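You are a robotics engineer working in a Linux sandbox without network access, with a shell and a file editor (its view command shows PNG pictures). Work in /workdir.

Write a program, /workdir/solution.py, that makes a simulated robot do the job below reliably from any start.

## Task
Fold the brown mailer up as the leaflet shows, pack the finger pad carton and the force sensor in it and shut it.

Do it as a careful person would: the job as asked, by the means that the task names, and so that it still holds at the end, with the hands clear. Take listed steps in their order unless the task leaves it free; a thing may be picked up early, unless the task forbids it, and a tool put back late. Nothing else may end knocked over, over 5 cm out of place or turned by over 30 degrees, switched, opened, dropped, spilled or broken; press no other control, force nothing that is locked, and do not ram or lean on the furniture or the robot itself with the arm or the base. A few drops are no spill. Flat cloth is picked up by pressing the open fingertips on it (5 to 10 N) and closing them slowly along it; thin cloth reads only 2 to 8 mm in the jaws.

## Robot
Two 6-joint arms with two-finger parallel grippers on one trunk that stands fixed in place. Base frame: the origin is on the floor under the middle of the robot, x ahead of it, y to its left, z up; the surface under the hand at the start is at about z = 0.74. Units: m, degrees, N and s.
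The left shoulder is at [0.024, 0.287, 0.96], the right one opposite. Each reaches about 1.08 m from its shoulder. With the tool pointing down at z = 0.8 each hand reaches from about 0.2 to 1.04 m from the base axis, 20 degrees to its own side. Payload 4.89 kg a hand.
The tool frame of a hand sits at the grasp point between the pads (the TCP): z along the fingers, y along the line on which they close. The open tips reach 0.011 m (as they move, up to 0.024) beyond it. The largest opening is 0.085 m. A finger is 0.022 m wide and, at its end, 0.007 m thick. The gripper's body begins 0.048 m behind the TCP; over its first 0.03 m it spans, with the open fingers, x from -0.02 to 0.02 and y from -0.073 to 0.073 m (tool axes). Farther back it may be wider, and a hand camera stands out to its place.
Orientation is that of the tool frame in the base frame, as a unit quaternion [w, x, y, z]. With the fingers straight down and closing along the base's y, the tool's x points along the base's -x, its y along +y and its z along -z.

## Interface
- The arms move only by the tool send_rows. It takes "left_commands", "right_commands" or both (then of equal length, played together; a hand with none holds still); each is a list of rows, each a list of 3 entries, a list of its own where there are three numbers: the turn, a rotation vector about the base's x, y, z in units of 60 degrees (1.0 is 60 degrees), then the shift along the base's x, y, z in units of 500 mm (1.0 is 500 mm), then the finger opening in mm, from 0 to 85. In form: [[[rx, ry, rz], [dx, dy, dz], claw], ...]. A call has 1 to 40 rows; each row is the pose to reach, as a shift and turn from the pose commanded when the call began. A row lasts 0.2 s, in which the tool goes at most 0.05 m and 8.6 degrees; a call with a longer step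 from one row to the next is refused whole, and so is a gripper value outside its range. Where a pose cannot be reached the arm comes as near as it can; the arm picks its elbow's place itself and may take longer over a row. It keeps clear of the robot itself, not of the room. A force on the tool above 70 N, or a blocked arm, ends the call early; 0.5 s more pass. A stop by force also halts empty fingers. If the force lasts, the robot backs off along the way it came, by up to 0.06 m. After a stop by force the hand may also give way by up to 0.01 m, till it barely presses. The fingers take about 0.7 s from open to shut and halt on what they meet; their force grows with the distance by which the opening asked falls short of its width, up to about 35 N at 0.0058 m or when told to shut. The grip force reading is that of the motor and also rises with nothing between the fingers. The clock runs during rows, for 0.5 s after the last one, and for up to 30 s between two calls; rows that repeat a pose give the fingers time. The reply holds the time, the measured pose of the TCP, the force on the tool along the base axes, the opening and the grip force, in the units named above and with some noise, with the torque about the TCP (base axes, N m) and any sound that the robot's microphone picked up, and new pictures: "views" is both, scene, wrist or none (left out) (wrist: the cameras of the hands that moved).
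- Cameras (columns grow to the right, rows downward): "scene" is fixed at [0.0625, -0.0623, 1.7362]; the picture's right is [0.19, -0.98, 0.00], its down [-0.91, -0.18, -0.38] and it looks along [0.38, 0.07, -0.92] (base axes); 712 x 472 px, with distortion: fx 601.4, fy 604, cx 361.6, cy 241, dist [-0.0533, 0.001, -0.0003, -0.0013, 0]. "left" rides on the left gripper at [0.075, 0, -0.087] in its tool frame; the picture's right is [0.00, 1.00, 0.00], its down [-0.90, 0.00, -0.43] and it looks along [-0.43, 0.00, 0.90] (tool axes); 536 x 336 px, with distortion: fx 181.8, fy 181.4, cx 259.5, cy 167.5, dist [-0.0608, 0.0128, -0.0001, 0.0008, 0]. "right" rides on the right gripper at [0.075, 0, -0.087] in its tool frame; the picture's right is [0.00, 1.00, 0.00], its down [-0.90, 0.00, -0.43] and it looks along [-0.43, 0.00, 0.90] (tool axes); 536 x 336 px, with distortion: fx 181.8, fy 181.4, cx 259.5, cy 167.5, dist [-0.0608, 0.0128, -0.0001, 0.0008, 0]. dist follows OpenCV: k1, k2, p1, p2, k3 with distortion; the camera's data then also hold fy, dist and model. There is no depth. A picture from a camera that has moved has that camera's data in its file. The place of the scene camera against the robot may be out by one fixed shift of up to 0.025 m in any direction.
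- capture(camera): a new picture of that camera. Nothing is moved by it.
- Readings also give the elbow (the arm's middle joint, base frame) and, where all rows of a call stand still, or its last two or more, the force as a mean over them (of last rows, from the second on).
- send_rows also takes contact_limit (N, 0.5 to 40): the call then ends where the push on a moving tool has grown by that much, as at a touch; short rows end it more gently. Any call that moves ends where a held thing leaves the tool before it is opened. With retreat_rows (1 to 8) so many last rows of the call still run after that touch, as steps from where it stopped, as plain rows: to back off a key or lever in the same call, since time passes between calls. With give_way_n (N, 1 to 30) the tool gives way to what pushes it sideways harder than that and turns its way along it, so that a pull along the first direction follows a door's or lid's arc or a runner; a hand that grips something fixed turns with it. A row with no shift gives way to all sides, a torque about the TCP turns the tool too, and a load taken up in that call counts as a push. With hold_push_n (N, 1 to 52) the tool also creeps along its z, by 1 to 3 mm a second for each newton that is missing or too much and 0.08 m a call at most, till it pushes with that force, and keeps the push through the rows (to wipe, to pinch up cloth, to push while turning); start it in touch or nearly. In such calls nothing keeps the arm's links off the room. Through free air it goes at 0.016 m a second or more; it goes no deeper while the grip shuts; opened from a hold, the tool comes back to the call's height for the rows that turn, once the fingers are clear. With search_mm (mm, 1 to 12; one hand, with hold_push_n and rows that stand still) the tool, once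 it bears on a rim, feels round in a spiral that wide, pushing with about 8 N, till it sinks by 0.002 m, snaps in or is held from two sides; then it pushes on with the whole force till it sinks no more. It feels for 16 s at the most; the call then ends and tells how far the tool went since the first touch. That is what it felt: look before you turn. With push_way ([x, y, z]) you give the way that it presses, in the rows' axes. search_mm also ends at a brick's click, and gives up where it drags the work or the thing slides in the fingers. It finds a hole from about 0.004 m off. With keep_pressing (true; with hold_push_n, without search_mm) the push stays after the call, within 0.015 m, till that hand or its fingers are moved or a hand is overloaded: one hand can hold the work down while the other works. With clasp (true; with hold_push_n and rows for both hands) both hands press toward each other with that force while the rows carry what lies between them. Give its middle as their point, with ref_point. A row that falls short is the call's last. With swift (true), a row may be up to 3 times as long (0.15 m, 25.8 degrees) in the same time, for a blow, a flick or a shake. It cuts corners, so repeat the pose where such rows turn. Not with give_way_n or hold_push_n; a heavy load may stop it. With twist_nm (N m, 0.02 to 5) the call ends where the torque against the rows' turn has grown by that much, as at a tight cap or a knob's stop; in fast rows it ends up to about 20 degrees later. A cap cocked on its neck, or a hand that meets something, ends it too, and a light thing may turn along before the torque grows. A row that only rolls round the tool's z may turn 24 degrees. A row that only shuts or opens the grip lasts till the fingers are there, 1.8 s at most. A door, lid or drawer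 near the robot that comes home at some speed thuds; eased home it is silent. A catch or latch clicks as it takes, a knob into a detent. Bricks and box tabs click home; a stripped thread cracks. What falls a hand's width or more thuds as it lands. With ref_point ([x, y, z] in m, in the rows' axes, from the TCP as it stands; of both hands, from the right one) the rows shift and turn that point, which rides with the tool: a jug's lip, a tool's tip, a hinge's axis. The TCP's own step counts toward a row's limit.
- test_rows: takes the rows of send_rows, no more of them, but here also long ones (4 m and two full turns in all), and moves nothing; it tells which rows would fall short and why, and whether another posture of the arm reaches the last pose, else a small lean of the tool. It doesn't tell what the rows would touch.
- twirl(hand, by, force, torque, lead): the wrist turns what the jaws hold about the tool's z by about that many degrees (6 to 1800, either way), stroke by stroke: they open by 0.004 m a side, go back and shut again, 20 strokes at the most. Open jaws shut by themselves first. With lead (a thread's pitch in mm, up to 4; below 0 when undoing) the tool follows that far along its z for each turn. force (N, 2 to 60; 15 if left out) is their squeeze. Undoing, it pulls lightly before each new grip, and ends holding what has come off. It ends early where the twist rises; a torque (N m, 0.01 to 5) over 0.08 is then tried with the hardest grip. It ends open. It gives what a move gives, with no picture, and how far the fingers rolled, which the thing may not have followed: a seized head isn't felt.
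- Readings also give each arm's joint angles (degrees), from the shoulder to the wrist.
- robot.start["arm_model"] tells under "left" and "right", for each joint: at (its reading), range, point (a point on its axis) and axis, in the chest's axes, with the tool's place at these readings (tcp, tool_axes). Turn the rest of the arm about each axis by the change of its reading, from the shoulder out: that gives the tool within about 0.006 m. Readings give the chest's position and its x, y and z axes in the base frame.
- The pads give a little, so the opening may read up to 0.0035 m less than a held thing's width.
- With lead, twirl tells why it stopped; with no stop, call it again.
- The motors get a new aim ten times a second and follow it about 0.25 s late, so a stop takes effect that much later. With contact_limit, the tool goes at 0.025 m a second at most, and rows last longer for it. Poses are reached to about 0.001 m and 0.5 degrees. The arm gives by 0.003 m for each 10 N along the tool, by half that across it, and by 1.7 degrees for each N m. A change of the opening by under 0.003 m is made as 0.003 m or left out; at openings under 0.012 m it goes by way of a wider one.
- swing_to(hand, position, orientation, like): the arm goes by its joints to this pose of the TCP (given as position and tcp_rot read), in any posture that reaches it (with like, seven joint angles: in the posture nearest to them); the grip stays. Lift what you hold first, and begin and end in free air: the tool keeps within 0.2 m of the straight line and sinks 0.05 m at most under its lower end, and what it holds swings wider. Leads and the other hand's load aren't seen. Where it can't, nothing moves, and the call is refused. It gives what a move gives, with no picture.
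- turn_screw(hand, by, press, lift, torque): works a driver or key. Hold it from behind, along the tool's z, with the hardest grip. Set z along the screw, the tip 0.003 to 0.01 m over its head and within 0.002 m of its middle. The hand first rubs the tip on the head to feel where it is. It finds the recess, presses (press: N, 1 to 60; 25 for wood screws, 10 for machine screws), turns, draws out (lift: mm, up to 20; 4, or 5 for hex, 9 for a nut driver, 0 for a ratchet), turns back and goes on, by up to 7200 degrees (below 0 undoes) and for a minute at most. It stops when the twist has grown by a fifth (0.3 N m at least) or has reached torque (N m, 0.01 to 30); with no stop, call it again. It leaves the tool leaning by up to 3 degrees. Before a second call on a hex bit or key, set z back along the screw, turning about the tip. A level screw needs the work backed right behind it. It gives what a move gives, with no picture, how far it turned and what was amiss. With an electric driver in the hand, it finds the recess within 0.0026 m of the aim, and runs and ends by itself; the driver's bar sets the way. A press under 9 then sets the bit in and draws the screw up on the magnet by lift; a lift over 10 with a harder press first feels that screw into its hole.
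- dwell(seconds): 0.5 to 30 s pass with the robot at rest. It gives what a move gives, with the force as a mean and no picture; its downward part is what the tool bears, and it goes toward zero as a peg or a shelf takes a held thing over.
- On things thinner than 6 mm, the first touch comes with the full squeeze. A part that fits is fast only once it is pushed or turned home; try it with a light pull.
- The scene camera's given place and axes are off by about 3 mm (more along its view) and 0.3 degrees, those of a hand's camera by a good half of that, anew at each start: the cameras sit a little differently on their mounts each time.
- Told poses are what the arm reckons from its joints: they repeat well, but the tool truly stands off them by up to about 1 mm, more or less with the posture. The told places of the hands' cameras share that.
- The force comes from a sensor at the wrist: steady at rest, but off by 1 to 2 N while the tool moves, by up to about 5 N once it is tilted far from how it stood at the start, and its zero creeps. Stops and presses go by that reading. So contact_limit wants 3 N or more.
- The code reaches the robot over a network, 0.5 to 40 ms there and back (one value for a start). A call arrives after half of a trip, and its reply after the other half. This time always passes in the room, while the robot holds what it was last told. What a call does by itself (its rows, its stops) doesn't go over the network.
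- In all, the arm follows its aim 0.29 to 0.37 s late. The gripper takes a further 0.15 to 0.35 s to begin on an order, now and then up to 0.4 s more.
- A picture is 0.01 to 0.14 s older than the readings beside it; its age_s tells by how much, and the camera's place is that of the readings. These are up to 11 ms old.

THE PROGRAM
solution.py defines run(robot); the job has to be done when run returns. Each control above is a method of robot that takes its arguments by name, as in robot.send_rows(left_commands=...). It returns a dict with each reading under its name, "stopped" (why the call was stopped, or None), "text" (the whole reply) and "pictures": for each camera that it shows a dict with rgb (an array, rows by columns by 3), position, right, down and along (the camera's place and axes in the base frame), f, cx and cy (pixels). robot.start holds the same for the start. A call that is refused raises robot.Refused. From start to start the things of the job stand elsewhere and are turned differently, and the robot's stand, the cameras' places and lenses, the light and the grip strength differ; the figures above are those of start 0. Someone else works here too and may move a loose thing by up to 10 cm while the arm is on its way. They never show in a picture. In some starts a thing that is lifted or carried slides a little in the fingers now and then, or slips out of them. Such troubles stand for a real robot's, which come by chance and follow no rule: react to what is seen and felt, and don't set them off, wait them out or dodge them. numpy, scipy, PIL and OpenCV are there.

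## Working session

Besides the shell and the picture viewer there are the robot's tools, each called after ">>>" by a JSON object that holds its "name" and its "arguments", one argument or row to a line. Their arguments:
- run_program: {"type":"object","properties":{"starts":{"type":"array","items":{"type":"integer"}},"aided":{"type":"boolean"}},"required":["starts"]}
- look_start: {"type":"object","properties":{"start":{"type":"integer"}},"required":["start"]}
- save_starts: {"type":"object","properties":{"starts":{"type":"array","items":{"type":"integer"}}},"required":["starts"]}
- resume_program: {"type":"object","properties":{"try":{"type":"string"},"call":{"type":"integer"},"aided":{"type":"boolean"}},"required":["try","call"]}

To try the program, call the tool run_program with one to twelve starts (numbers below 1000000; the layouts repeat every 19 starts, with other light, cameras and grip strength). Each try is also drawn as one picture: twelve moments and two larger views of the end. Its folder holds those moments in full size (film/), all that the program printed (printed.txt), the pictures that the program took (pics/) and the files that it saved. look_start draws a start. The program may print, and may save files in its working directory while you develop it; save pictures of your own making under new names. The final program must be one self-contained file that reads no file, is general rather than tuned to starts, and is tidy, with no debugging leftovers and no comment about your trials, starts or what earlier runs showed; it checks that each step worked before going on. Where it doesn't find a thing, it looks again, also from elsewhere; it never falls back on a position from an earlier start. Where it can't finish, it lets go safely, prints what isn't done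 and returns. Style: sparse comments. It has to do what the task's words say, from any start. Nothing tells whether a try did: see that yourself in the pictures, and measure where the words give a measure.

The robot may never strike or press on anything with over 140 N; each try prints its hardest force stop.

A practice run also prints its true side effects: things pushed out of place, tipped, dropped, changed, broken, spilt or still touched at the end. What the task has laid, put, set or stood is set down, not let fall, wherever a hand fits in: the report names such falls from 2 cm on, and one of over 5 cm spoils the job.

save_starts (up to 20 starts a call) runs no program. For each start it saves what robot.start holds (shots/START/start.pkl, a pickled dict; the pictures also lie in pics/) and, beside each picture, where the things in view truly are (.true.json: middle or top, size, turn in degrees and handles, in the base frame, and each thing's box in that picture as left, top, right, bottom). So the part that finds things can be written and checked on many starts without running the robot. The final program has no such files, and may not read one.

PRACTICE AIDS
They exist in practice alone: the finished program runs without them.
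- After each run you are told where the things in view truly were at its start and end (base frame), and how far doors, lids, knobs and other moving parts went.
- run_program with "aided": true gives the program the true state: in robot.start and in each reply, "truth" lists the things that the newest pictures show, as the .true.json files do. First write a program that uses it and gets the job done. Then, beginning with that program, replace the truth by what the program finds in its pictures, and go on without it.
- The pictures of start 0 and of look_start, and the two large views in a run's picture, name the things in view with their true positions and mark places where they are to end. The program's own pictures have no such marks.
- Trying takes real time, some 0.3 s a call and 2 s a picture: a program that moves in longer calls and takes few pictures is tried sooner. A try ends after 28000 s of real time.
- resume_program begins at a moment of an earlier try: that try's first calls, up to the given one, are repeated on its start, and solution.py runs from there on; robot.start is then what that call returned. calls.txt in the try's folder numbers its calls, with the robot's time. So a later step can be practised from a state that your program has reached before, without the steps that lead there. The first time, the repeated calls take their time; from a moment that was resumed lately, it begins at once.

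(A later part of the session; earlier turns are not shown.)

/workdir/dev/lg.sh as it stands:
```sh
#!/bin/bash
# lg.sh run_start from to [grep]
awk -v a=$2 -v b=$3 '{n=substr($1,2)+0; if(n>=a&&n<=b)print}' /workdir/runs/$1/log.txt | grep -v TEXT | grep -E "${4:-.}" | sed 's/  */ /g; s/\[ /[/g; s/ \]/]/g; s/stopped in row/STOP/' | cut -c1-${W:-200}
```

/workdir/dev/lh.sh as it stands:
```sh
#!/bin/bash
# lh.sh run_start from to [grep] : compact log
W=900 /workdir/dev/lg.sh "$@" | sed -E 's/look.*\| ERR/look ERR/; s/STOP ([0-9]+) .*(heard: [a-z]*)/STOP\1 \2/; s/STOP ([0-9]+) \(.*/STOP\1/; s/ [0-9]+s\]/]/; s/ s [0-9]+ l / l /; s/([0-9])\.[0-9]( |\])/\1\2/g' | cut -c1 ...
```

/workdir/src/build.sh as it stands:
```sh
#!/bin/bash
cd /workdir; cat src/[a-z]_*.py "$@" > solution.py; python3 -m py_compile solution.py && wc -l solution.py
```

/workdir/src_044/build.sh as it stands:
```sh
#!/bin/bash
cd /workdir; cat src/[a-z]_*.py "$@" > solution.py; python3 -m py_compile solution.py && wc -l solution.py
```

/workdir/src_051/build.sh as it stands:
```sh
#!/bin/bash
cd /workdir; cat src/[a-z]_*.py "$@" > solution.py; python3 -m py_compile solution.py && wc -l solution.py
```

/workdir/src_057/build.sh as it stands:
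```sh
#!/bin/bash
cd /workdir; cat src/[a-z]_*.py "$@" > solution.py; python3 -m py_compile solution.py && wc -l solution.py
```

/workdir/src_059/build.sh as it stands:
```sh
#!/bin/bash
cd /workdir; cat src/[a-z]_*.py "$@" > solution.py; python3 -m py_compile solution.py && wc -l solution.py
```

>>> {"name": "resume_program", "arguments": {
  "try": "061_start102",
  "call": 177,
  "aided": true
}}

```text
start 102: the program ran to its end; ended at 498 s after 67 calls; force stops 0; side effects: none; picture: runs/065_start102/film.png
truly, at the start (base frame, m): brown mailer middle [0.472, 0.091, 0.741], turned -96.0 degrees; finger pad carton middle [0.645, -0.217, 0.749], turned 154.0 degrees; brown mailer inside top [0.476, 0.091, 0.743], turned -96.0 degrees; force sensor middle [0.596, 0.273, 0.749], turned 17.0 degrees; brown mailer left inner wall middle [0.493, 0.284, 0.741], turned to -0.0 degrees (shut 90.0, open 0.0); brown mailer right inner wall middle [0.451, -0.102, 0.741], turned to -0.0 degrees (shut 90.0, open 0.0); brown mailer left wall top middle [0.489, 0.25, 0.741], turned to -0.0 degrees (shut 90.0, open 0.0); brown mailer right wall top middle [0.454, -0.068, 0.741], turned to -0.0 degrees (shut 90.0, open 0.0); brown mailer right back ear middle [0.536, -0.027, 0.741], turned to 0.0 degrees (shut 90.0, open 0.0); brown mailer right lid wing middle [0.613, -0.03, 0.741], turned to 0.0 degrees (shut 90.0, open 0.0); brown mailer right outer wall middle [0.458, -0.033, 0.741], turned to -0.0 degrees (shut 90.0, open 0.0); brown mailer left outer wall middle [0.485, 0.215, 0.741], turned to -0.0 degrees (shut 90.0, open 0.0); brown mailer left back ear middle [0.56, 0.192, 0.741], turned to 0.0 degrees (shut 90.0, open 0.0); brown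 mailer left lid wing middle [0.636, 0.178, 0.741], turned to 0.0 degrees (shut 90.0, open 0.0); brown mailer left front ear middle [0.408, 0.209, 0.741], turned to -0.0 degrees (shut 90.0, open 0.0); brown mailer right front ear middle [0.384, -0.01, 0.741], turned to -0.0 degrees (shut 90.0, open 0.0)
truly, at the end (base frame, m): brown mailer middle [0.42, -0.001, 0.741], turned -91.0 degrees; finger pad carton middle [0.645, -0.217, 0.749], turned 154.0 degrees; brown mailer inside top [0.424, -0.001, 0.743], turned -91.0 degrees; force sensor middle [0.596, 0.273, 0.749], turned 17.0 degrees; brown mailer left lid wing middle [0.468, 0.102, 0.849], turned to 0.1 degrees (shut 90.0, open 0.0); brown mailer right lid wing middle [0.463, -0.107, 0.849], turned to 0.8 degrees (shut 90.0, open 0.0); brown mailer left wall top middle [0.422, 0.089, 0.804], turned to 94.0 degrees (shut 90.0, open 0.0); brown mailer right wall top middle [0.418, -0.092, 0.804], turned to 94.2 degrees (shut 90.0, open 0.0); brown mailer left outer wall middle [0.422, 0.092, 0.773], turned to 89.6 degrees (shut 90.0, open 0.0); brown mailer right outer wall middle [0.418, -0.095, 0.773], turned to 89.6 degrees (shut 90.0, open 0.0); brown mailer left inner wall middle [0.422, 0.085, 0.773], turned to 85.3 degrees (shut 90.0, open 0.0); brown mailer right inner wall middle [0.418, -0.088, 0.773], turned to 85.1 degrees (shut 90.0, open 0.0); brown mailer tuck flap middle [0.464, -0.002, 0.922], turned to 1.1 degrees (shut 90.0, open 0.0); brown mailer lid middle [0.465, -0.002, 0.849], turned to 0.2 degrees (shut 90.0, open 0.0); brown mailer front wall middle [0.373, 0.0, 0.773], turned to 89.2 degrees (shut 90.0, open 0.0); brown mailer back wall middle [0.466, -0.002, 0.773], turned to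 90.4 degrees (shut 90.0, open 0.0)
truly, parts that move: brown mailer left inner wall turns from 90 (shut) to 0 (open) degrees: -0 at the start, -3.6 to 109.7 on the way, 85.3 at the end; brown mailer right inner wall turns from 90 (shut) to 0 (open) degrees: -0 at the start, -0 to 109.4 on the way, 85.1 at the end; brown mailer left wall top turns from 90 (shut) to 0 (open) degrees: -0 at the start, -2.8 to 94.1 on the way, 94 at the end; brown mailer right wall top turns from 90 (shut) to 0 (open) degrees: -0 at the start, -1.4 to 94.4 on the way, 94.2 at the end; brown mailer right back ear turns from 90 (shut) to 0 (open) degrees: 0 at the start, -4.5 to 145.7 on the way, 89.4 at the end; brown mailer right lid wing turns from 90 (shut) to 0 (open) degrees: 0 at the start, 0 to 1.1 on the way, 0.8 at the end; brown mailer right outer wall turns from 90 (shut) to 0 (open) degrees: -0 at the start, -0.4 to 90.4 on the way, 89.6 at the end; brown mailer left outer wall turns from 90 (shut) to 0 (open) degrees: -0 at the start, -2.4 to 90.4 on the way, 89.6 at the end
[194] STUCK latch left the left wall is not between the fingers
[194] STUCK roll_side left the left wall is not between the fingers
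done
```

```bash
cd /workdir && W=150 dev/lh.sh 065_start102 177 300 | head -70
```

```text
[177] > roll_side left
[178] roll_over 1136 l [-253 0 36] o0 F[-0 -1. 0] r [238 -11 174] o0 F[-0 0 -0] 
[179] roll_over 1137 l [-249 -0 11] o0 F[-0 -0 0] r [238 -11 174] o0 F[-0 0 -0] 
[180] grip_front 948 l [-249 -0 11] o0 F[-0 -1 0] r [27 -48 77] o34 F[0. 0 0] 
[181] grip_front 949 l [-249 0 11] o0 F[-0 -1. 0] r [27 -47 38] o34 F[-0 0. -0] 
[182] grip_card 943 l [-249 0 11] o0 F[-0 -0 0] r [27 -47 37] o2 F[-0 -0 -0] 
[183] roll_over 1139 l [-249 0 11] o0 F[-0 -1 0.] r [67 -48 37] o2 F[-0 1 -0] 
[184] roll_over 1140 l [-211 0. 11] o0 F[-0 -0 -0] r [67 -48 37] o2 F[-0 0 -0] 
[185] roll_over 1141 l [-211 0. 11] o0 F[-0 -0 0.] r [67 -48 37] o2 F[0 0 0] 
[186] roll_over 1142 l [-108. 0 105] o0 F[-0 -0 0] r [67 -48 37] o2 F[-0 0 0] 
[187] roll_over 1144 l [-50 0 70] o0 F[0 3. 2] r [68 -47 37] o3 F[-0 -2 0] 
[188] roll_over 1146 l [-79 0 69] o60 F[-0 -0 0] r [67 -48 37] o2 F[0 -0 -0] 
[189] roll_over 1147 l [-79 1 42] o56 F[-0 -0 4] r [67 -48 37] o3 F[0 0 -0] 
[189] > latch left
[190] latch 1173 l [-82. 0 26] o35 F[-0 -0 0] r [67 -48 37] o2 F[-0 0 -0] 
[191] latch 1175 l [-84 0 26] o24 F[-0 -0 0] r [67 -48 37] o2 F[-0 0 -0] 
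[192] latch 1175 l [-86 1 26] o17 F[-0 -0 0] r [67 -48 37] o2 F[-0 0 -0] 
[193] latch 1178 l [-90 0 26] o12 F[-0 -0 0] r [67 -48 37] o2 F[0. 0 -0] 
[194] latch 1178 l [-90 0 26] o7 F[-0 -0 1] r [67 -48 37] o2 F[0. 0 -0] 
[194] STUCK latch: the left wall is not between the fingers [423 -9 -93] fw=88 bw=90 l=1 t=0 lfe=85 lbe=85 rfe=85 rbe=85 row=88 rwt=90 riw=90 lwt=90 l
[194] STUCK roll_side: the left wall is not between the fingers [423 -9 -93] fw=88 bw=90 l=1 t=0 lfe=85 lbe=85 rfe=85 rbe=85 row=88 rwt=90 riw=90 lwt=
[195] let_go 1396 l [-90. -14 139] o7 F[-0 -0 -0] r [67 -48 37] o2 F[0. 0 -0] 
[196] let_go 1396 l [-90. -14 139.] o7 F[-0 -0 -0] r [67 -48 37] o2 F[0 1 0] STOP1
[197] let_go 1396 l [-90. -14 139] o7 F[-0 -0 0] r [67 -48 37] o14 F[0 0 -0] 
[198] let_go 1396 l [-89 -14 139.] o7 F[-0 -0 -0] r [109 -51 143] o14 F[0 0 0] 
[199] rest 716 l [-239 -10 175] o0 F[-0 -0 0] r [239 -10 174.] o0 F[-0 0 -0] 
[202] look ERR [0 -0 -0] z-0 t0 lbe=84 lfe=74 rbe=89 rfe=89 riw=85 row=89 rwt=94.3
[203] rest 716 l [-239 -10 175] o0 F[-0 -0 -0] r [240. -10 174] o0 F[-0 1 0] 
[204] rest 716 l [-239 -10 175] o0 F[-0 -0 -0] r [239 -10 174] o0 F[-0 0 -0] 
[205] grip_front 948 l [-239 -10 175] o0 F[-0 -0 0.] r [27 -48 77] o34 F[-0 0 -0] 
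[206] grip_front 949 l [-239 -10 175] o0 F[-0 -0 0] r [27 -47 38] o34 F[-0 0 -0] 
[207] grip_card 943 l [-239 -10 175] o0 F[0. 0. -0] r [27 -47 37] o3 F[0. 0 0.] 
[208] drag 897 l [-239 -10 175] o0 F[-0 -0 -0] r [-18 -48 37] o2 F[0 0 0.] 
[211] look ERR [0 -0 -0] z0 t0 bw=90 fw=89 lbe=84 lfe=74 riw=85 row=89 rwt=94.3
[212] free_front 957 l [-191 2 175] o0 F[0. -0 -0] r [28 -47 121] o34 F[0 0 -0] 
[213] rest 716 l [-239 -9 175] o0 F[-0 -0 -0] r [239 -10. 174] o0 F[0 0 -0] 
[216] look ERR [0 -0 -0] z-0 t0 lbe=84 lfe=74 riw=85 row=89 rwt=94.3
[216] > roll_side left
[217] roll_over 1136 l [-253 -0 36] o0 F[-0 -0 0.] r [239 -8 174] o0 F[-0 0 -0] 
[218] roll_over 1137 l [-249 0. 11] o0 F[0. -1. 0] r [239 -8 174] o0 F[0. 0 -0] 
[219] grip_front 948 l [-249 -0 11] o0 F[-0 -0 0] r [28 -48 76] o34 F[-0 0 -0] 
[220] grip_front 949 l [-249 -0 11] o0 F[-0 -1. 0] r [28. -47 38] o34 F[-0 1 0] 
[221] grip_card 943 l [-249 0. 11] o0 F[-0 -1 0.] r [27 -47 37] o2 F[-0 0 0] 
[222] roll_over 1139 l [-249 -0. 11] o0 F[-0 -1. 0.] r [28 -47 87] o2 F[0. 0 -1] 
[223] roll_over 1140 l [-210 -0 11] o0 F[-0 -0 0] r [28 -47 87] o2 F[-0 0 -1] 
[224] roll_over 1141 l [-210 -0 11] o0 F[0. 0 -0] r [27 -48 37] o2 F[-0 -1. 3] 
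[225] roll_over 1142 l [-108 0 105] o0 F[-0 0 -0] r [27 -48 37] o3 F[-0 0 2] 
[226] roll_over 1144 l [-49 0 69] o0 F[0 0 2] r [28. -48 37] o3 F[0 0 0] 
[227] roll_over 1146 l [-78 -0 69] o59 F[-0 -0 1] r [27 -48 37] o2 F[0. 0 0] 
[228] roll_over 1147 l [-79 -0 41.] o53 F[-0 -1 2] r [27 -48 37] o2 F[-0 0 -0] 
[228] > latch left
[229] latch 1173 l [-81 0 26] o36 F[-0 -1. 1] r [27 -48 37] o2 F[-0 1 -0] 
[230] latch 1175 l [-84 0 25] o25 F[-0 -2 0] r [27 -48 37] o2 F[0 3. -0] 
[231] latch 1175 l [-86 0. 26] o19 F[-1 -2 0] r [27 -48 37] o2 F[0 3 -0] 
[232] latch 1178 l [-88 -0 27.] o15 F[-1. -3 0] r [27. -48 37] o2 F[0 4 -0] 
[233] latch 1178 l [-90 0 26] o9 F[-0 0. 3] r [27 -48 37] o2 F[0. -1 -0] 
[234] latch 1181 l [-90 0 9] o9 F[-0 1 8] r [27 -48 37] o3 F[0 0 -0] heard: click
[235] latch 1182 l [-88 -0 26] o19 F[-0 -0 -0] r [27 -48 37] o2 F[0. 0 -0] 
[236] latch 1185 l [-89 -0 88] o30 F[-0 -0 0] r [27 -48 37] o2 F[0 0 -0] 
[236] > press_top left
[237] press_top 1166 l [-88 -7 75] o0 F[-0 0 0] r [27 -48 37] o2 F[-0 0 0.] 
[238] press_top 1167 l [-86 -6 65] o0 F[-2 0. 20] r [27 -48 37] o3 F[0 0 -1] 
[239] press_top 1168 l [-129 -19 130] o0 F[-0 -0 0] r [27 -48 37] o2 F[-0 0 -0] 
[240] free_front 957 l [-130 -20 130] o0 F[-0 -0 0] r [27 -51 122] o34 F[0. 0 -0] 
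[241] rest 716 l [-239 -10 175] o0 F[-0 -1 0] r [239 -10 174] o0 F[0 0 -0] 
[244] look ERR [0 -0 -0] z-0 t0 bw=90 fw=89 lbe=89 lfe=89 liw=85 low=89 lwt=94 riw=85 row=89 rwt=94.2
```

```bash
cd /workdir && src/build.sh dev/log.py && rm -rf src_066 && cp -r src src_066
```

```text
1538 solution.py
```

>>> {"name": "run_program", "arguments": {
  "starts": [112,113,114,115,116,117,118,119,120,121,122,123],
  "aided": true
}}

```text
start 112: the program ran to its end; ended at 690 s after 334 calls; force stops 0; side effects: none; picture: runs/066_start112/film.png
truly, at the start (base frame, m): brown mailer middle [0.496, -0.086, 0.741], turned -136.0 degrees; finger pad carton middle [0.345, -0.324, 0.749], turned 14.0 degrees; brown mailer inside top [0.499, -0.089, 0.743], turned -136.0 degrees; force sensor middle [0.391, 0.266, 0.749], turned -115.0 degrees; brown mailer right lid wing middle [0.527, -0.27, 0.741], turned to 0.0 degrees (shut 90.0, open 0.0); brown mailer left front ear middle [0.523, 0.045, 0.741], turned to -0.0 degrees (shut 90.0, open 0.0); brown mailer right back ear middle [0.469, -0.217, 0.741], turned to 0.0 degrees (shut 90.0, open 0.0); brown mailer left inner wall middle [0.636, 0.048, 0.741], turned to -0.0 degrees (shut 90.0, open 0.0); brown mailer left wall top middle [0.611, 0.024, 0.741], turned to -0.0 degrees (shut 90.0, open 0.0); brown mailer left outer wall middle [0.586, 0.0, 0.741], turned to -0.0 degrees (shut 90.0, open 0.0); brown mailer tuck flap middle [0.653, -0.25, 0.741], turned to -0.0 degrees (shut 90.0, open 0.0); brown mailer lid middle [0.603, -0.198, 0.741], turned to -0.0 degrees (shut 90.0, open 0.0); brown mailer right inner wall middle [0.356, -0.22, 0.741], turned to -0.0 degrees (shut 90.0,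 open 0.0); brown mailer right wall top middle [0.38, -0.197, 0.741], turned to -0.0 degrees (shut 90.0, open 0.0); brown mailer front wall middle [0.442, -0.03, 0.741], turned to 0.0 degrees (shut 90.0, open 0.0); brown mailer right outer wall middle [0.406, -0.173, 0.741], turned to -0.0 degrees (shut 90.0, open 0.0)
truly, at the end (base frame, m): brown mailer left wall top middle [0.421, 0.086, 0.804], turned to 94.1 degrees (shut 90.0, open 0.0); brown mailer right wall top middle [0.41, -0.095, 0.804], turned to 93.3 degrees (shut 90.0, open 0.0); brown mailer left outer wall middle [0.421, 0.089, 0.773], turned to 89.6 degrees (shut 90.0, open 0.0); brown mailer right outer wall middle [0.41, -0.098, 0.773], turned to 89.6 degrees (shut 90.0, open 0.0); brown mailer left lid wing middle [0.422, 0.076, 0.78], turned to 92.0 degrees (shut 90.0, open 0.0); brown mailer right lid wing middle [0.413, -0.086, 0.78], turned to 90.2 degrees (shut 90.0, open 0.0); brown mailer left inner wall middle [0.421, 0.082, 0.773], turned to 85.2 degrees (shut 90.0, open 0.0); brown mailer right inner wall middle [0.411, -0.091, 0.773], turned to 86.0 degrees (shut 90.0, open 0.0); brown mailer lid middle [0.416, -0.005, 0.802], turned to 91.5 degrees (shut 90.0, open 0.0); brown mailer tuck flap middle [0.372, -0.002, 0.772], turned to 88.1 degrees (shut 90.0, open 0.0); brown mailer front wall middle [0.369, -0.002, 0.773], turned to 89.2 degrees (shut 90.0, open 0.0); brown mailer back wall middle [0.461, -0.007, 0.773], turned to 91.2 degrees (shut 90.0, open 0.0)
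truly, parts that move: brown mailer right lid wing turns from 90 (shut) to 0 (open) degrees: 0 at the start, 0 to 154.3 on the way, 90.2 at the end; brown mailer left front ear turns from 90 (shut) to 0 (open) degrees: -0 at the start, -5.9 to 156.1 on the way, 89.4 at the end; brown mailer right back ear turns from 90 (shut) to 0 (open) degrees: 0 at the start, -4.3 to 144.8 on the way, 89.4 at the end; brown mailer left inner wall turns from 90 (shut) to 0 (open) degrees: -0 at the start, -3.8 to 110.4 on the way, 85.2 at the end; brown mailer left wall top turns from 90 (shut) to 0 (open) degrees: -0 at the start, -3.1 to 94.1 on the way, 94.1 at the end; brown mailer left outer wall turns from 90 (shut) to 0 (open) degrees: -0 at the start, -5.4 to 90.4 on the way, 89.6 at the end; brown mailer tuck flap turns from 90 (shut) to 0 (open) degrees: -0 at the start, -0 to 109.5 on the way, 88.1 at the end; brown mailer lid turns from 90 (shut) to 0 (open) degrees: -0 at the start, -1.9 to 91.5 on the way, 91.5 at the end
The mailer is folded, packed and shut.

start 113: the program ran to its end; ended at 660 s after 311 calls; force stops 0; side effects: none; picture: runs/066_start113/film.png
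truly, at the start (base frame, m): brown mailer middle [0.543, -0.006, 0.741], turned -134.0 degrees; finger pad carton middle [0.59, -0.306, 0.749], turned 15.0 degrees; brown mailer inside top [0.546, -0.009, 0.743], turned -134.0 degrees; force sensor middle [0.545, 0.309, 0.749], turned -125.0 degrees; brown mailer right lid wing middle [0.58, -0.189, 0.741], turned to 0.0 degrees (shut 90.0, open 0.0); brown mailer tuck flap middle [0.706, -0.165, 0.741], turned to -0.0 degrees (shut 90.0, open 0.0); brown mailer lid middle [0.654, -0.114, 0.741], turned to -0.0 degrees (shut 90.0, open 0.0); brown mailer right back ear middle [0.521, -0.139, 0.741], turned to 0.0 degrees (shut 90.0, open 0.0); brown mailer back wall middle [0.599, -0.061, 0.741], turned to -0.0 degrees (shut 90.0, open 0.0); brown mailer left inner wall middle [0.678, 0.133, 0.741], turned to -0.0 degrees (shut 90.0, open 0.0); brown mailer right wall top middle [0.431, -0.121, 0.741], turned to -0.0 degrees (shut 90.0, open 0.0); brown mailer right inner wall middle [0.408, -0.145, 0.741], turned to -0.0 degrees (shut 90.0, open 0.0); brown mailer right outer wall middle [0.456, -0.096, 0.741], turned to -0.0 degrees (shut 90.0, open 0.0); brown mailer left wall top middle [0.654, 0.108, 0.741], turned to -0.0 degrees (shut 90.0, open 0.0); brown mailer left front ear middle [0.565, 0.126, 0.741], turned to -0.0 degrees (shut 90.0, open 0.0); brown mailer left lid wing middle [0.726, -0.038, 0.741], turned to 0.0 degrees (shut 90.0, open 0.0)
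truly, at the end (base frame, m): brown mailer middle [0.473, -0.002, 0.741], turned -93.0 degrees; brown mailer right wall top middle [0.469, -0.092, 0.804], turned to 93.4 degrees (shut 90.0, open 0.0); brown mailer left wall top middle [0.477, 0.088, 0.804], turned to 94.1 degrees (shut 90.0, open 0.0); brown mailer right outer wall middle [0.469, -0.096, 0.773], turned to 89.6 degrees (shut 90.0, open 0.0); brown mailer left outer wall middle [0.477, 0.091, 0.773], turned to 89.6 degrees (shut 90.0, open 0.0); brown mailer right lid wing middle [0.471, -0.084, 0.78], turned to 90.9 degrees (shut 90.0, open 0.0); brown mailer right inner wall middle [0.469, -0.089, 0.773], turned to 86.0 degrees (shut 90.0, open 0.0); brown mailer left lid wing middle [0.479, 0.079, 0.78], turned to 91.6 degrees (shut 90.0, open 0.0); brown mailer left inner wall middle [0.477, 0.084, 0.773], turned to 85.2 degrees (shut 90.0, open 0.0); brown mailer lid middle [0.473, -0.002, 0.802], turned to 91.5 degrees (shut 90.0, open 0.0); brown mailer tuck flap middle [0.429, 0.0, 0.772], turned to 88.1 degrees (shut 90.0, open 0.0); brown mailer front wall middle [0.426, 0.0, 0.773], turned to 89.2 degrees (shut 90.0, open 0.0); brown mailer back wall middle [0.519, -0.004, 0.773], turned to 91.2 degrees (shut 90.0, open 0.0)
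truly, parts that move: brown mailer right lid wing turns from 90 (shut) to 0 (open) degrees: 0 at the start, 0 to 155.9 on the way, 90.9 at the end; brown mailer tuck flap turns from 90 (shut) to 0 (open) degrees: -0 at the start, -0 to 109.3 on the way, 88.1 at the end; brown mailer lid turns from 90 (shut) to 0 (open) degrees: -0 at the start, -2.1 to 91.5 on the way, 91.5 at the end; brown mailer right back ear turns from 90 (shut) to 0 (open) degrees: 0 at the start, -4.5 to 145.6 on the way, 89.4 at the end; brown mailer back wall turns from 90 (shut) to 0 (open) degrees: -0 at the start, -0.9 to 91.2 on the way, 91.2 at the end; brown mailer left inner wall turns from 90 (shut) to 0 (open) degrees: -0 at the start, -3.9 to 110.2 on the way, 85.2 at the end; brown mailer right wall top turns from 90 (shut) to 0 (open) degrees: -0 at the start, -1.4 to 93.7 on the way, 93.4 at the end; brown mailer right inner wall turns from 90 (shut) to 0 (open) degrees: -0 at the start, -0 to 110.4 on the way, 86 at the end
The mailer is folded, packed and shut.

start 114: the program ran to its end; ended at 697 s after 351 calls; force stops 0; side effects: none; picture: runs/066_start114/film.png
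truly, at the start (base frame, m): brown mailer middle [0.385, -0.017, 0.741], turned -104.0 degrees; finger pad carton middle [0.45, -0.263, 0.749], turned -13.0 degrees; brown mailer inside top [0.389, -0.017, 0.743], turned -104.0 degrees; force sensor middle [0.269, 0.245, 0.749], turned 85.0 degrees; leaflet middle [0.805, 0.056, 0.873], turned -94.0 degrees; brown mailer left lid wing middle [0.559, 0.049, 0.741], turned to 0.0 degrees (shut 90.0, open 0.0); brown mailer left back ear middle [0.485, 0.073, 0.741], turned to 0.0 degrees (shut 90.0, open 0.0); brown mailer left inner wall middle [0.43, 0.172, 0.741], turned to -0.0 degrees (shut 90.0, open 0.0); brown mailer left wall top middle [0.422, 0.139, 0.741], turned to -0.0 degrees (shut 90.0, open 0.0); masking tape middle [0.798, -0.56, 0.752], turned -70.0 degrees; brown mailer left outer wall middle [0.414, 0.105, 0.741], turned to -0.0 degrees (shut 90.0, open 0.0); brown mailer right lid wing middle [0.509, -0.155, 0.741], turned to 0.0 degrees (shut 90.0, open 0.0); brown mailer tuck flap middle [0.606, -0.07, 0.741], turned to -0.0 degrees (shut 90.0, open 0.0); brown mailer lid middle [0.535, -0.053, 0.741], turned to -0.0 degrees (shut 90.0, open 0.0); brown mailer back wall middle [0.461, -0.035, 0.741], turned to -0.0 degrees (shut 90.0, open 0.0); brown mailer right back ear middle [0.433, -0.142, 0.741], turned to 0.0 degrees (shut 90.0, open 0.0)
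truly, at the end (base frame, m): brown mailer left wall top middle [0.424, 0.088, 0.804], turned to 94.1 degrees (shut 90.0, open 0.0); brown mailer right wall top middle [0.421, -0.093, 0.804], turned to 92.8 degrees (shut 90.0, open 0.0); brown mailer left outer wall middle [0.424, 0.091, 0.773], turned to 89.6 degrees (shut 90.0, open 0.0); brown mailer right outer wall middle [0.421, -0.096, 0.773], turned to 89.6 degrees (shut 90.0, open 0.0); brown mailer left lid wing middle [0.426, 0.079, 0.78], turned to 91.1 degrees (shut 90.0, open 0.0); brown mailer left inner wall middle [0.424, 0.084, 0.773], turned to 85.2 degrees (shut 90.0, open 0.0); brown mailer right lid wing middle [0.424, -0.084, 0.78], turned to 90.7 degrees (shut 90.0, open 0.0); brown mailer right inner wall middle [0.421, -0.089, 0.774], turned to 86.6 degrees (shut 90.0, open 0.0); brown mailer lid middle [0.423, -0.003, 0.802], turned to 91.5 degrees (shut 90.0, open 0.0); brown mailer front wall middle [0.376, -0.002, 0.773], turned to 89.2 degrees (shut 90.0, open 0.0); brown mailer back wall middle [0.469, -0.003, 0.773], turned to 91.2 degrees (shut 90.0, open 0.0); leaflet middle [0.805, 0.056, 0.873], turned -94.0 degrees
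truly, parts that move: brown mailer left lid wing turns from 90 (shut) to 0 (open) degrees: 0 at the start, 0 to 157.4 on the way, 91.1 at the end; brown mailer left back ear turns from 90 (shut) to 0 (open) degrees: 0 at the start, -4.3 to 147.5 on the way, 89.4 at the end; brown mailer left inner wall turns from 90 (shut) to 0 (open) degrees: -0 at the start, -5.8 to 110.8 on the way, 85.2 at the end; brown mailer left wall top turns from 90 (shut) to 0 (open) degrees: -0 at the start, -5.3 to 94.1 on the way, 94.1 at the end; brown mailer left outer wall turns from 90 (shut) to 0 (open) degrees: -0 at the start, -2.6 to 90.4 on the way, 89.6 at the end; brown mailer right lid wing turns from 90 (shut) to 0 (open) degrees: 0 at the start, 0 to 156.7 on the way, 90.7 at the end; brown mailer tuck flap turns from 90 (shut) to 0 (open) degrees: -0 at the start, -0 to 107.2 on the way, 88.1 at the end; brown mailer lid turns from 90 (shut) to 0 (open) degrees: -0 at the start, -1.7 to 91.5 on the way, 91.5 at the end
The mailer is folded, packed and shut.

start 115: the program ran to its end; ended at 710 s after 345 calls; force stops 0; side effects: none; picture: runs/066_start115/film.png
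truly, at the start (base frame, m): brown mailer middle [0.435, 0.168, 0.741], turned -53.0 degrees; finger pad carton middle [0.466, -0.112, 0.749], turned 170.0 degrees; brown mailer inside top [0.438, 0.17, 0.743], turned -53.0 degrees; force sensor middle [0.541, 0.466, 0.749], turned -179.0 degrees; brown mailer right inner wall middle [0.55, 0.012, 0.741], turned to -0.0 degrees (shut 90.0, open 0.0); brown mailer right wall top middle [0.53, 0.039, 0.741], turned to -0.0 degrees (shut 90.0, open 0.0); brown mailer right outer wall middle [0.509, 0.067, 0.741], turned to -0.0 degrees (shut 90.0, open 0.0); brown mailer right front ear middle [0.439, 0.034, 0.741], turned to -0.0 degrees (shut 90.0, open 0.0); brown mailer left lid wing middle [0.495, 0.343, 0.741], turned to 0.0 degrees (shut 90.0, open 0.0); brown mailer right back ear middle [0.562, 0.125, 0.741], turned to 0.0 degrees (shut 90.0, open 0.0); brown mailer left back ear middle [0.43, 0.302, 0.741], turned to 0.0 degrees (shut 90.0, open 0.0); brown mailer left inner wall middle [0.319, 0.323, 0.741], turned to -0.0 degrees (shut 90.0, open 0.0); brown mailer left wall top middle [0.339, 0.296, 0.741], turned to -0.0 degrees (shut 90.0, open 0.0); brown mailer right lid wing middle [0.621, 0.175, 0.741], turned to 0.0 degrees (shut 90.0, open 0.0); brown mailer tuck flap middle [0.617, 0.303, 0.741], turned to -0.0 degrees (shut 90.0, open 0.0); brown mailer left outer wall middle [0.36, 0.268, 0.741], turned to -0.0 degrees (shut 90.0, open 0.0)
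truly, at the end (base frame, m): brown mailer right wall top middle [0.421, -0.094, 0.804], turned to 93.1 degrees (shut 90.0, open 0.0); brown mailer left wall top middle [0.423, 0.086, 0.804], turned to 94.0 degrees (shut 90.0, open 0.0); brown mailer right outer wall middle [0.421, -0.098, 0.773], turned to 89.6 degrees (shut 90.0, open 0.0); brown mailer left outer wall middle [0.423, 0.089, 0.773], turned to 89.6 degrees (shut 90.0, open 0.0); brown mailer right lid wing middle [0.423, -0.086, 0.78], turned to 91.4 degrees (shut 90.0, open 0.0); brown mailer right inner wall middle [0.421, -0.091, 0.773], turned to 86.3 degrees (shut 90.0, open 0.0); brown mailer left lid wing middle [0.425, 0.078, 0.78], turned to 90.6 degrees (shut 90.0, open 0.0); brown mailer left inner wall middle [0.423, 0.082, 0.773], turned to 85.4 degrees (shut 90.0, open 0.0); brown mailer lid middle [0.422, -0.004, 0.802], turned to 91.5 degrees (shut 90.0, open 0.0); brown mailer front wall middle [0.375, -0.004, 0.773], turned to 89.2 degrees (shut 90.0, open 0.0); brown mailer back wall middle [0.468, -0.005, 0.773], turned to 91.2 degrees (shut 90.0, open 0.0); leaflet middle [0.848, 0.203, 0.873], turned -88.0 degrees
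truly, parts that move: brown mailer right inner wall turns from 90 (shut) to 0 (open) degrees: -0 at the start, -0.5 to 108.9 on the way, 86.3 at the end; brown mailer right wall top turns from 90 (shut) to 0 (open) degrees: -0 at the start, -1.5 to 98.8 on the way, 93.1 at the end; brown mailer right outer wall turns from 90 (shut) to 0 (open) degrees: -0 at the start, -0.8 to 90.4 on the way, 89.6 at the end; brown mailer right front ear turns from 90 (shut) to 0 (open) degrees: -0 at the start, -6.2 to 158.2 on the way, 89.4 at the end; brown mailer left lid wing turns from 90 (shut) to 0 (open) degrees: 0 at the start, 0 to 155.1 on the way, 90.6 at the end; brown mailer right back ear turns from 90 (shut) to 0 (open) degrees: 0 at the start, -4.6 to 145.9 on the way, 89.4 at the end; brown mailer left back ear turns from 90 (shut) to 0 (open) degrees: 0 at the start, -4.6 to 146.4 on the way, 89.4 at the end; brown mailer left inner wall turns from 90 (shut) to 0 (open) degrees: -0 at the start, -3.8 to 107.8 on the way, 85.4 at the end
The mailer is folded, packed and shut.

start 116: the program ran to its end; ended at 725 s after 359 calls; force stops 0; side effects: none; picture: runs/066_start116/film.png
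truly, at the start (base frame, m): brown mailer middle [0.443, 0.109, 0.741], turned -108.0 degrees; finger pad carton middle [0.451, -0.216, 0.749], turned -5.0 degrees; brown mailer inside top [0.447, 0.108, 0.743], turned -108.0 degrees; force sensor middle [0.448, 0.352, 0.749], turned -107.0 degrees; brown mailer right lid wing middle [0.557, -0.039, 0.741], turned to 0.0 degrees (shut 90.0, open 0.0); brown mailer right back ear middle [0.481, -0.02, 0.741], turned to 0.0 degrees (shut 90.0, open 0.0); brown mailer lid middle [0.59, 0.061, 0.741], turned to -0.0 degrees (shut 90.0, open 0.0); brown mailer right wall top middle [0.393, -0.043, 0.741], turned to -0.0 degrees (shut 90.0, open 0.0); brown mailer tuck flap middle [0.659, 0.038, 0.741], turned to -0.0 degrees (shut 90.0, open 0.0); brown mailer right outer wall middle [0.404, -0.01, 0.741], turned to -0.0 degrees (shut 90.0, open 0.0); brown mailer right inner wall middle [0.383, -0.075, 0.741], turned to -0.0 degrees (shut 90.0, open 0.0); brown mailer back wall middle [0.518, 0.084, 0.741], turned to -0.0 degrees (shut 90.0, open 0.0); brown mailer left inner wall middle [0.504, 0.293, 0.741], turned to -0.0 degrees (shut 90.0, open 0.0); leaflet middle [0.85, -0.034, 0.873], turned -91.0 degrees; brown mailer right front ear middle [0.336, 0.028, 0.741], turned to -0.0 degrees (shut 90.0, open 0.0); brown mailer left wall top middle [0.494, 0.261, 0.741], turned to -0.0 degrees (shut 90.0, open 0.0)
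truly, at the end (base frame, m): brown mailer left wall top middle [0.413, 0.085, 0.804], turned to 92.8 degrees (shut 90.0, open 0.0); brown mailer right wall top middle [0.404, -0.095, 0.804], turned to 93.5 degrees (shut 90.0, open 0.0); brown mailer left outer wall middle [0.413, 0.089, 0.773], turned to 89.6 degrees (shut 90.0, open 0.0); brown mailer right outer wall middle [0.404, -0.098, 0.773], turned to 89.6 degrees (shut 90.0, open 0.0); brown mailer right lid wing middle [0.407, -0.086, 0.78], turned to 91.1 degrees (shut 90.0, open 0.0); brown mailer left lid wing middle [0.415, 0.076, 0.78], turned to 92.1 degrees (shut 90.0, open 0.0); brown mailer left inner wall middle [0.413, 0.081, 0.774], turned to 86.5 degrees (shut 90.0, open 0.0); brown mailer right inner wall middle [0.405, -0.091, 0.773], turned to 85.9 degrees (shut 90.0, open 0.0); brown mailer lid middle [0.409, -0.005, 0.802], turned to 91.5 degrees (shut 90.0, open 0.0); brown mailer front wall middle [0.362, -0.003, 0.773], turned to 89.2 degrees (shut 90.0, open 0.0); brown mailer back wall middle [0.455, -0.007, 0.773], turned to 91.2 degrees (shut 90.0, open 0.0)
truly, parts that move: brown mailer right lid wing turns from 90 (shut) to 0 (open) degrees: 0 at the start, 0 to 155.8 on the way, 91.1 at the end; brown mailer right back ear turns from 90 (shut) to 0 (open) degrees: 0 at the start, -4.7 to 147.1 on the way, 89.4 at the end; brown mailer lid turns from 90 (shut) to 0 (open) degrees: -0 at the start, -0.6 to 91.5 on the way, 91.5 at the end; brown mailer right wall top turns from 90 (shut) to 0 (open) degrees: -0 at the start, -1.4 to 94 on the way, 93.5 at the end; brown mailer tuck flap turns from 90 (shut) to 0 (open) degrees: -0 at the start, -0 to 105.9 on the way, 88.1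 at the end; brown mailer right outer wall turns from 90 (shut) to 0 (open) degrees: -0 at the start, -0.6 to 90.4 on the way, 89.6 at the end; brown mailer right inner wall turns from 90 (shut) to 0 (open) degrees: -0 at the start, -0 to 109.4 on the way, 85.9 at the end; brown mailer back wall turns from 90 (shut) to 0 (open) degrees: -0 at the start, -1 to 91.2 on the way, 91.2 at the end
[243] STUCK put_in force sensor left the left hand lost its grip
[243] STUCK pack force sensor the left hand lost its grip
The mailer is folded, packed and shut.

start 117: the program ran to its end; ended at 714 s after 348 calls; force stops 0; side effects: none; picture: runs/066_start117/film.png
truly, at the start (base frame, m): brown mailer middle [0.522, 0.125, 0.741], turned -58.0 degrees; finger pad carton middle [0.652, -0.215, 0.749], turned -12.0 degrees; brown mailer inside top [0.525, 0.127, 0.743], turned -58.0 degrees; force sensor middle [0.494, 0.393, 0.749], turned 1.0 degrees; brown mailer right inner wall middle [0.624, -0.04, 0.741], turned to -0.0 degrees (shut 90.0, open 0.0); brown mailer right wall top middle [0.606, -0.011, 0.741], turned to -0.0 degrees (shut 90.0, open 0.0); brown mailer right outer wall middle [0.587, 0.018, 0.741], turned to -0.0 degrees (shut 90.0, open 0.0); brown mailer right front ear middle [0.515, -0.009, 0.741], turned to -0.0 degrees (shut 90.0, open 0.0); brown mailer right back ear middle [0.645, 0.071, 0.741], turned to 0.0 degrees (shut 90.0, open 0.0); brown mailer left back ear middle [0.528, 0.258, 0.741], turned to 0.0 degrees (shut 90.0, open 0.0); brown mailer left lid wing middle [0.597, 0.295, 0.741], turned to 0.0 degrees (shut 90.0, open 0.0); brown mailer left inner wall middle [0.419, 0.289, 0.741], turned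 to -0.0 degrees (shut 90.0, open 0.0); brown mailer left wall top middle [0.437, 0.26, 0.741], turned to -0.0 degrees (shut 90.0, open 0.0); brown mailer left outer wall middle [0.456, 0.231, 0.741], turned to -0.0 degrees (shut 90.0, open 0.0); brown mailer right lid wing middle [0.707, 0.117, 0.741], turned to 0.0 degrees (shut 90.0, open 0.0); brown mailer back wall middle [0.588, 0.166, 0.741], turned to -0.0 degrees (shut 90.0, open 0.0)
truly, at the end (base frame, m): brown mailer right wall top middle [0.416, -0.096, 0.804], turned to 92.5 degrees (shut 90.0, open 0.0); brown mailer left wall top middle [0.426, 0.084, 0.804], turned to 94.2 degrees (shut 90.0, open 0.0); brown mailer right outer wall middle [0.416, -0.099, 0.773], turned to 89.6 degrees (shut 90.0, open 0.0); brown mailer left outer wall middle [0.426, 0.088, 0.773], turned to 89.6 degrees (shut 90.0, open 0.0); brown mailer right lid wing middle [0.419, -0.087, 0.78], turned to 90.7 degrees (shut 90.0, open 0.0); brown mailer right inner wall middle [0.417, -0.092, 0.774], turned to 86.9 degrees (shut 90.0, open 0.0); brown mailer left lid wing middle [0.428, 0.076, 0.78], turned to 90.0 degrees (shut 90.0, open 0.0); brown mailer left inner wall middle [0.426, 0.081, 0.773], turned to 85.2 degrees (shut 90.0, open 0.0); brown mailer lid middle [0.422, -0.006, 0.802], turned to 91.5 degrees (shut 90.0, open 0.0); brown mailer back wall middle [0.467, -0.008, 0.773], turned to 91.2 degrees (shut 90.0, open 0.0); brown mailer front wall middle [0.374, -0.003, 0.773], turned to 89.2 degrees (shut 90.0, open 0.0)
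truly, parts that move: brown mailer right inner wall turns from 90 (shut) to 0 (open) degrees: -0 at the start, -0.2 to 109.9 on the way, 86.9 at the end; brown mailer right wall top turns from 90 (shut) to 0 (open) degrees: -0 at the start, -1.4 to 95.4 on the way, 92.5 at the end; brown mailer right outer wall turns from 90 (shut) to 0 (open) degrees: -0 at the start, -0.8 to 90.4 on the way, 89.6 at the end; brown mailer right front ear turns from 90 (shut) to 0 (open) degrees: -0 at the start, -5.5 to 156.5 on the way, 89.4 at the end; brown mailer right back ear turns from 90 (shut) to 0 (open) degrees: 0 at the start, -4.4 to 148.6 on the way, 89.4 at the end; brown mailer left back ear turns from 90 (shut) to 0 (open) degrees: 0 at the start, -1.1 to 145.6 on the way, 89.4 at the end; brown mailer left lid wing turns from 90 (shut) to 0 (open) degrees: 0 at the start, 0 to 155.5 on the way, 90 at the end; brown mailer left inner wall turns from 90 (shut) to 0 (open) degrees: -0 at the start, -6 to 104.5 on the way, 85.2 at the end
The mailer is folded, packed and shut.

start 118: the program ran to its end; ended at 716 s after 358 calls; force stops 0; side effects: none; picture: runs/066_start118/film.png
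truly, at the start (base frame, m): brown mailer middle [0.421, -0.067, 0.741], turned -56.0 degrees; finger pad carton middle [0.632, -0.222, 0.749], turned -90.0 degrees; brown mailer inside top [0.424, -0.064, 0.743], turned -56.0 degrees; force sensor middle [0.478, 0.326, 0.749], turned -65.0 degrees; brown mailer right inner wall middle [0.53, -0.227, 0.741], turned to -0.0 degrees (shut 90.0, open 0.0); brown mailer right wall top middle [0.511, -0.199, 0.741], turned to -0.0 degrees (shut 90.0, open 0.0); brown mailer right back ear middle [0.546, -0.114, 0.741], turned to 0.0 degrees (shut 90.0, open 0.0); brown mailer right outer wall middle [0.491, -0.17, 0.741], turned to -0.0 degrees (shut 90.0, open 0.0); brown mailer right lid wing middle [0.607, -0.066, 0.741], turned to 0.0 degrees (shut 90.0, open 0.0); leaflet middle [0.834, -0.099, 0.873], turned -84.0 degrees; brown mailer right front ear middle [0.42, -0.201, 0.741], turned to -0.0 degrees (shut 90.0, open 0.0); brown mailer back wall middle [0.485, -0.023, 0.741], turned to -0.0 degrees (shut 90.0, open 0.0); pen pot middle [0.848, 0.58, 0.789], turned -90.0 degrees; brown mailer lid middle [0.548, 0.02, 0.741], turned to -0.0 degrees (shut 90.0, open 0.0); brown mailer front wall middle [0.357, -0.111, 0.741], turned to 0.0 degrees (shut 90.0, open 0.0); brown mailer tuck flap middle [0.608, 0.062, 0.741], turned to -0.0 degrees (shut 90.0, open 0.0)
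truly, at the end (base frame, m): brown mailer right wall top middle [0.421, -0.097, 0.804], turned to 92.7 degrees (shut 90.0, open 0.0); brown mailer left wall top middle [0.418, 0.083, 0.804], turned to 94.2 degrees (shut 90.0, open 0.0); brown mailer right outer wall middle [0.421, -0.1, 0.773], turned to 89.6 degrees (shut 90.0, open 0.0); brown mailer left outer wall middle [0.418, 0.087, 0.773], turned to 89.6 degrees (shut 90.0, open 0.0); brown mailer right lid wing middle [0.423, -0.088, 0.78], turned to 91.3 degrees (shut 90.0, open 0.0); brown mailer right inner wall middle [0.421, -0.093, 0.774], turned to 86.6 degrees (shut 90.0, open 0.0); brown mailer left lid wing middle [0.42, 0.075, 0.78], turned to 90.7 degrees (shut 90.0, open 0.0); brown mailer left inner wall middle [0.418, 0.079, 0.773], turned to 85.1 degrees (shut 90.0, open 0.0); brown mailer lid middle [0.42, -0.007, 0.802], turned to 91.5 degrees (shut 90.0, open 0.0); brown mailer front wall middle [0.373, -0.008, 0.773], turned to 89.2 degrees (shut 90.0, open 0.0); brown mailer back wall middle [0.465, -0.006, 0.773], turned to 91.2 degrees (shut 90.0, open 0.0)
truly, parts that move: brown mailer right inner wall turns from 90 (shut) to 0 (open) degrees: -0 at the start, -0 to 109.5 on the way, 86.6 at the end; brown mailer right wall top turns from 90 (shut) to 0 (open) degrees: -0 at the start, -1.5 to 94.1 on the way, 92.7 at the end; brown mailer right back ear turns from 90 (shut) to 0 (open) degrees: 0 at the start, -4.5 to 147.5 on the way, 89.4 at the end; brown mailer right outer wall turns from 90 (shut) to 0 (open) degrees: -0 at the start, -0.4 to 90.4 on the way, 89.6 at the end; brown mailer right lid wing turns from 90 (shut) to 0 (open) degrees: 0 at the start, 0 to 156.2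 on the way, 91.3 at the end; brown mailer right front ear turns from 90 (shut) to 0 (open) degrees: -0 at the start, -5.5 to 157.5 on the way, 89.4 at the end; brown mailer back wall turns from 90 (shut) to 0 (open) degrees: -0 at the start, -0.7 to 91.2 on the way, 91.2 at the end; brown mailer lid turns from 90 (shut) to 0 (open) degrees: -0 at the start, -1.5 to 91.5 on the way, 91.5 at the end
The mailer is folded, packed and shut.

start 119: the program ran to its end; ended at 711 s after 355 calls; force stops 0; side effects: none; picture: runs/066_start119/film.png
truly, at the start (base frame, m): brown mailer middle [0.513, -0.053, 0.741], turned -39.0 degrees; finger pad carton middle [0.466, -0.257, 0.749], turned -93.0 degrees; brown mailer inside top [0.516, -0.049, 0.743], turned -39.0 degrees; force sensor middle [0.489, 0.221, 0.749], turned -32.0 degrees; brown mailer right front ear middle [0.551, -0.181, 0.741], turned to -0.0 degrees (shut 90.0, open 0.0); brown mailer right inner wall middle [0.664, -0.175, 0.741], turned to -0.0 degrees (shut 90.0, open 0.0); brown mailer right wall top middle [0.637, -0.153, 0.741], turned to -0.0 degrees (shut 90.0, open 0.0); brown mailer left lid wing middle [0.529, 0.133, 0.741], turned to 0.0 degrees (shut 90.0, open 0.0); brown mailer right outer wall middle [0.61, -0.131, 0.741], turned to -0.0 degrees (shut 90.0, open 0.0); brown mailer left back ear middle [0.476, 0.076, 0.741], turned to 0.0 degrees (shut 90.0, open 0.0); brown mailer lid middle [0.611, 0.067, 0.741], turned to -0.0 degrees (shut 90.0, open 0.0); brown mailer tuck flap middle [0.656, 0.124, 0.741], turned to -0.0 degrees (shut 90.0, open 0.0); brown mailer back wall middle [0.562, 0.008, 0.741], turned to -0.0 degrees (shut 90.0,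 open 0.0); brown mailer left outer wall middle [0.416, 0.026, 0.741], turned to -0.0 degrees (shut 90.0, open 0.0); brown mailer right back ear middle [0.647, -0.063, 0.741], turned to 0.0 degrees (shut 90.0, open 0.0); brown mailer front wall middle [0.464, -0.113, 0.741], turned to 0.0 degrees (shut 90.0, open 0.0)
truly, at the end (base frame, m): brown mailer right wall top middle [0.415, -0.094, 0.804], turned to 92.7 degrees (shut 90.0, open 0.0); brown mailer left wall top middle [0.422, 0.086, 0.804], turned to 93.8 degrees (shut 90.0, open 0.0); brown mailer right outer wall middle [0.414, -0.097, 0.773], turned to 89.6 degrees (shut 90.0, open 0.0); brown mailer left outer wall middle [0.422, 0.09, 0.773], turned to 89.6 degrees (shut 90.0, open 0.0); brown mailer right lid wing middle [0.417, -0.085, 0.78], turned to 92.1 degrees (shut 90.0, open 0.0); brown mailer right inner wall middle [0.415, -0.09, 0.774], turned to 86.7 degrees (shut 90.0, open 0.0); brown mailer left lid wing middle [0.424, 0.077, 0.78], turned to 92.0 degrees (shut 90.0, open 0.0); brown mailer left inner wall middle [0.422, 0.083, 0.773], turned to 85.5 degrees (shut 90.0, open 0.0); brown mailer lid middle [0.418, -0.004, 0.802], turned to 91.5 degrees (shut 90.0, open 0.0); brown mailer front wall middle [0.371, -0.002, 0.773], turned to 89.2 degrees (shut 90.0, open 0.0); brown mailer back wall middle [0.464, -0.006, 0.773], turned to 91.2 degrees (shut 90.0, open 0.0)
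truly, parts that move: brown mailer right front ear turns from 90 (shut) to 0 (open) degrees: -0 at the start, -6.1 to 157.6 on the way, 89.4 at the end; brown mailer right inner wall turns from 90 (shut) to 0 (open) degrees: -0 at the start, -0.4 to 110.2 on the way, 86.7 at the end; brown mailer right wall top turns from 90 (shut) to 0 (open) degrees: -0 at the start, -1.4 to 93.6 on the way, 92.7 at the end; brown mailer left lid wing turns from 90 (shut) to 0 (open) degrees: 0 at the start, 0 to 157.5 on the way, 92 at the end; brown mailer right outer wall turns from 90 (shut) to 0 (open) degrees: -0 at the start, -0.8 to 90.4 on the way, 89.6 at the end; brown mailer left back ear turns from 90 (shut) to 0 (open) degrees: 0 at the start, -1.1 to 146.7 on the way, 89.4 at the end; brown mailer lid turns from 90 (shut) to 0 (open) degrees: -0 at the start, -1.3 to 91.5 on the way, 91.5 at the end; brown mailer tuck flap turns from 90 (shut) to 0 (open) degrees: -0 at the start, -0 to 113.2 on the way, 88.1 at the end
The mailer is folded, packed and shut.

start 120: the program ran to its end; ended at 744 s after 379 calls; force stops 0; side effects: none; picture: runs/066_start120/film.png
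truly, at the start (base frame, m): brown mailer middle [0.501, 0.109, 0.741], turned -56.0 degrees; finger pad carton middle [0.53, -0.185, 0.749], turned -90.0 degrees; brown mailer inside top [0.504, 0.111, 0.743], turned -56.0 degrees; force sensor middle [0.501, 0.348, 0.749], turned -162.0 degrees; brown mailer left lid wing middle [0.571, 0.281, 0.741], turned to 0.0 degrees (shut 90.0, open 0.0); brown mailer tuck flap middle [0.69, 0.235, 0.741], turned to -0.0 degrees (shut 90.0, open 0.0); brown mailer right wall top middle [0.59, -0.024, 0.741], turned to -0.0 degrees (shut 90.0, open 0.0); brown mailer right inner wall middle [0.608, -0.053, 0.741], turned to -0.0 degrees (shut 90.0, open 0.0); brown mailer lid middle [0.63, 0.194, 0.741], turned to -0.0 degrees (shut 90.0, open 0.0); brown mailer right outer wall middle [0.57, 0.005, 0.741], turned to -0.0 degrees (shut 90.0, open 0.0); brown mailer right front ear middle [0.498, -0.025, 0.741], turned to -0.0 degrees (shut 90.0, open 0.0); brown mailer left back ear middle [0.504, 0.243, 0.741], turned to 0.0 degrees (shut 90.0, open 0.0); brown mailer right back ear middle [0.626, 0.059, 0.741], turned to 0.0 degrees (shut 90.0, open 0.0); leaflet middle [0.877, 0.152, 0.873], turned -79.0 degrees; brown mailer front wall middle [0.436, 0.066, 0.741], turned to 0.0 degrees (shut 90.0, open 0.0); brown mailer back wall middle [0.566, 0.152, 0.741], turned to -0.0 degrees (shut 90.0, open 0.0)
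truly, at the end (base frame, m): brown mailer middle [0.414, -0.007, 0.741], turned -94.0 degrees; brown mailer left wall top middle [0.421, 0.083, 0.804], turned to 94.1 degrees (shut 90.0, open 0.0); brown mailer right wall top middle [0.407, -0.097, 0.804], turned to 92.7 degrees (shut 90.0, open 0.0); brown mailer left outer wall middle [0.421, 0.087, 0.773], turned to 89.6 degrees (shut 90.0, open 0.0); brown mailer right outer wall middle [0.407, -0.1, 0.773], turned to 89.6 degrees (shut 90.0, open 0.0); brown mailer left lid wing middle [0.422, 0.074, 0.78], turned to 92.9 degrees (shut 90.0, open 0.0); brown mailer left inner wall middle [0.421, 0.079, 0.773], turned to 85.2 degrees (shut 90.0, open 0.0); brown mailer right lid wing middle [0.41, -0.088, 0.78], turned to 90.8 degrees (shut 90.0, open 0.0); brown mailer right inner wall middle [0.407, -0.093, 0.774], turned to 86.7 degrees (shut 90.0, open 0.0); brown mailer lid middle [0.414, -0.007, 0.802], turned to 91.5 degrees (shut 90.0, open 0.0); brown mailer tuck flap middle [0.37, -0.003, 0.772], turned to 88.1 degrees (shut 90.0, open 0.0); brown mailer front wall middle [0.367, -0.003, 0.773], turned to 89.2 degrees (shut 90.0, open 0.0); brown mailer back wall middle [0.46, -0.01, 0.773], turned to 91.2 degrees (shut 90.0, open 0.0)
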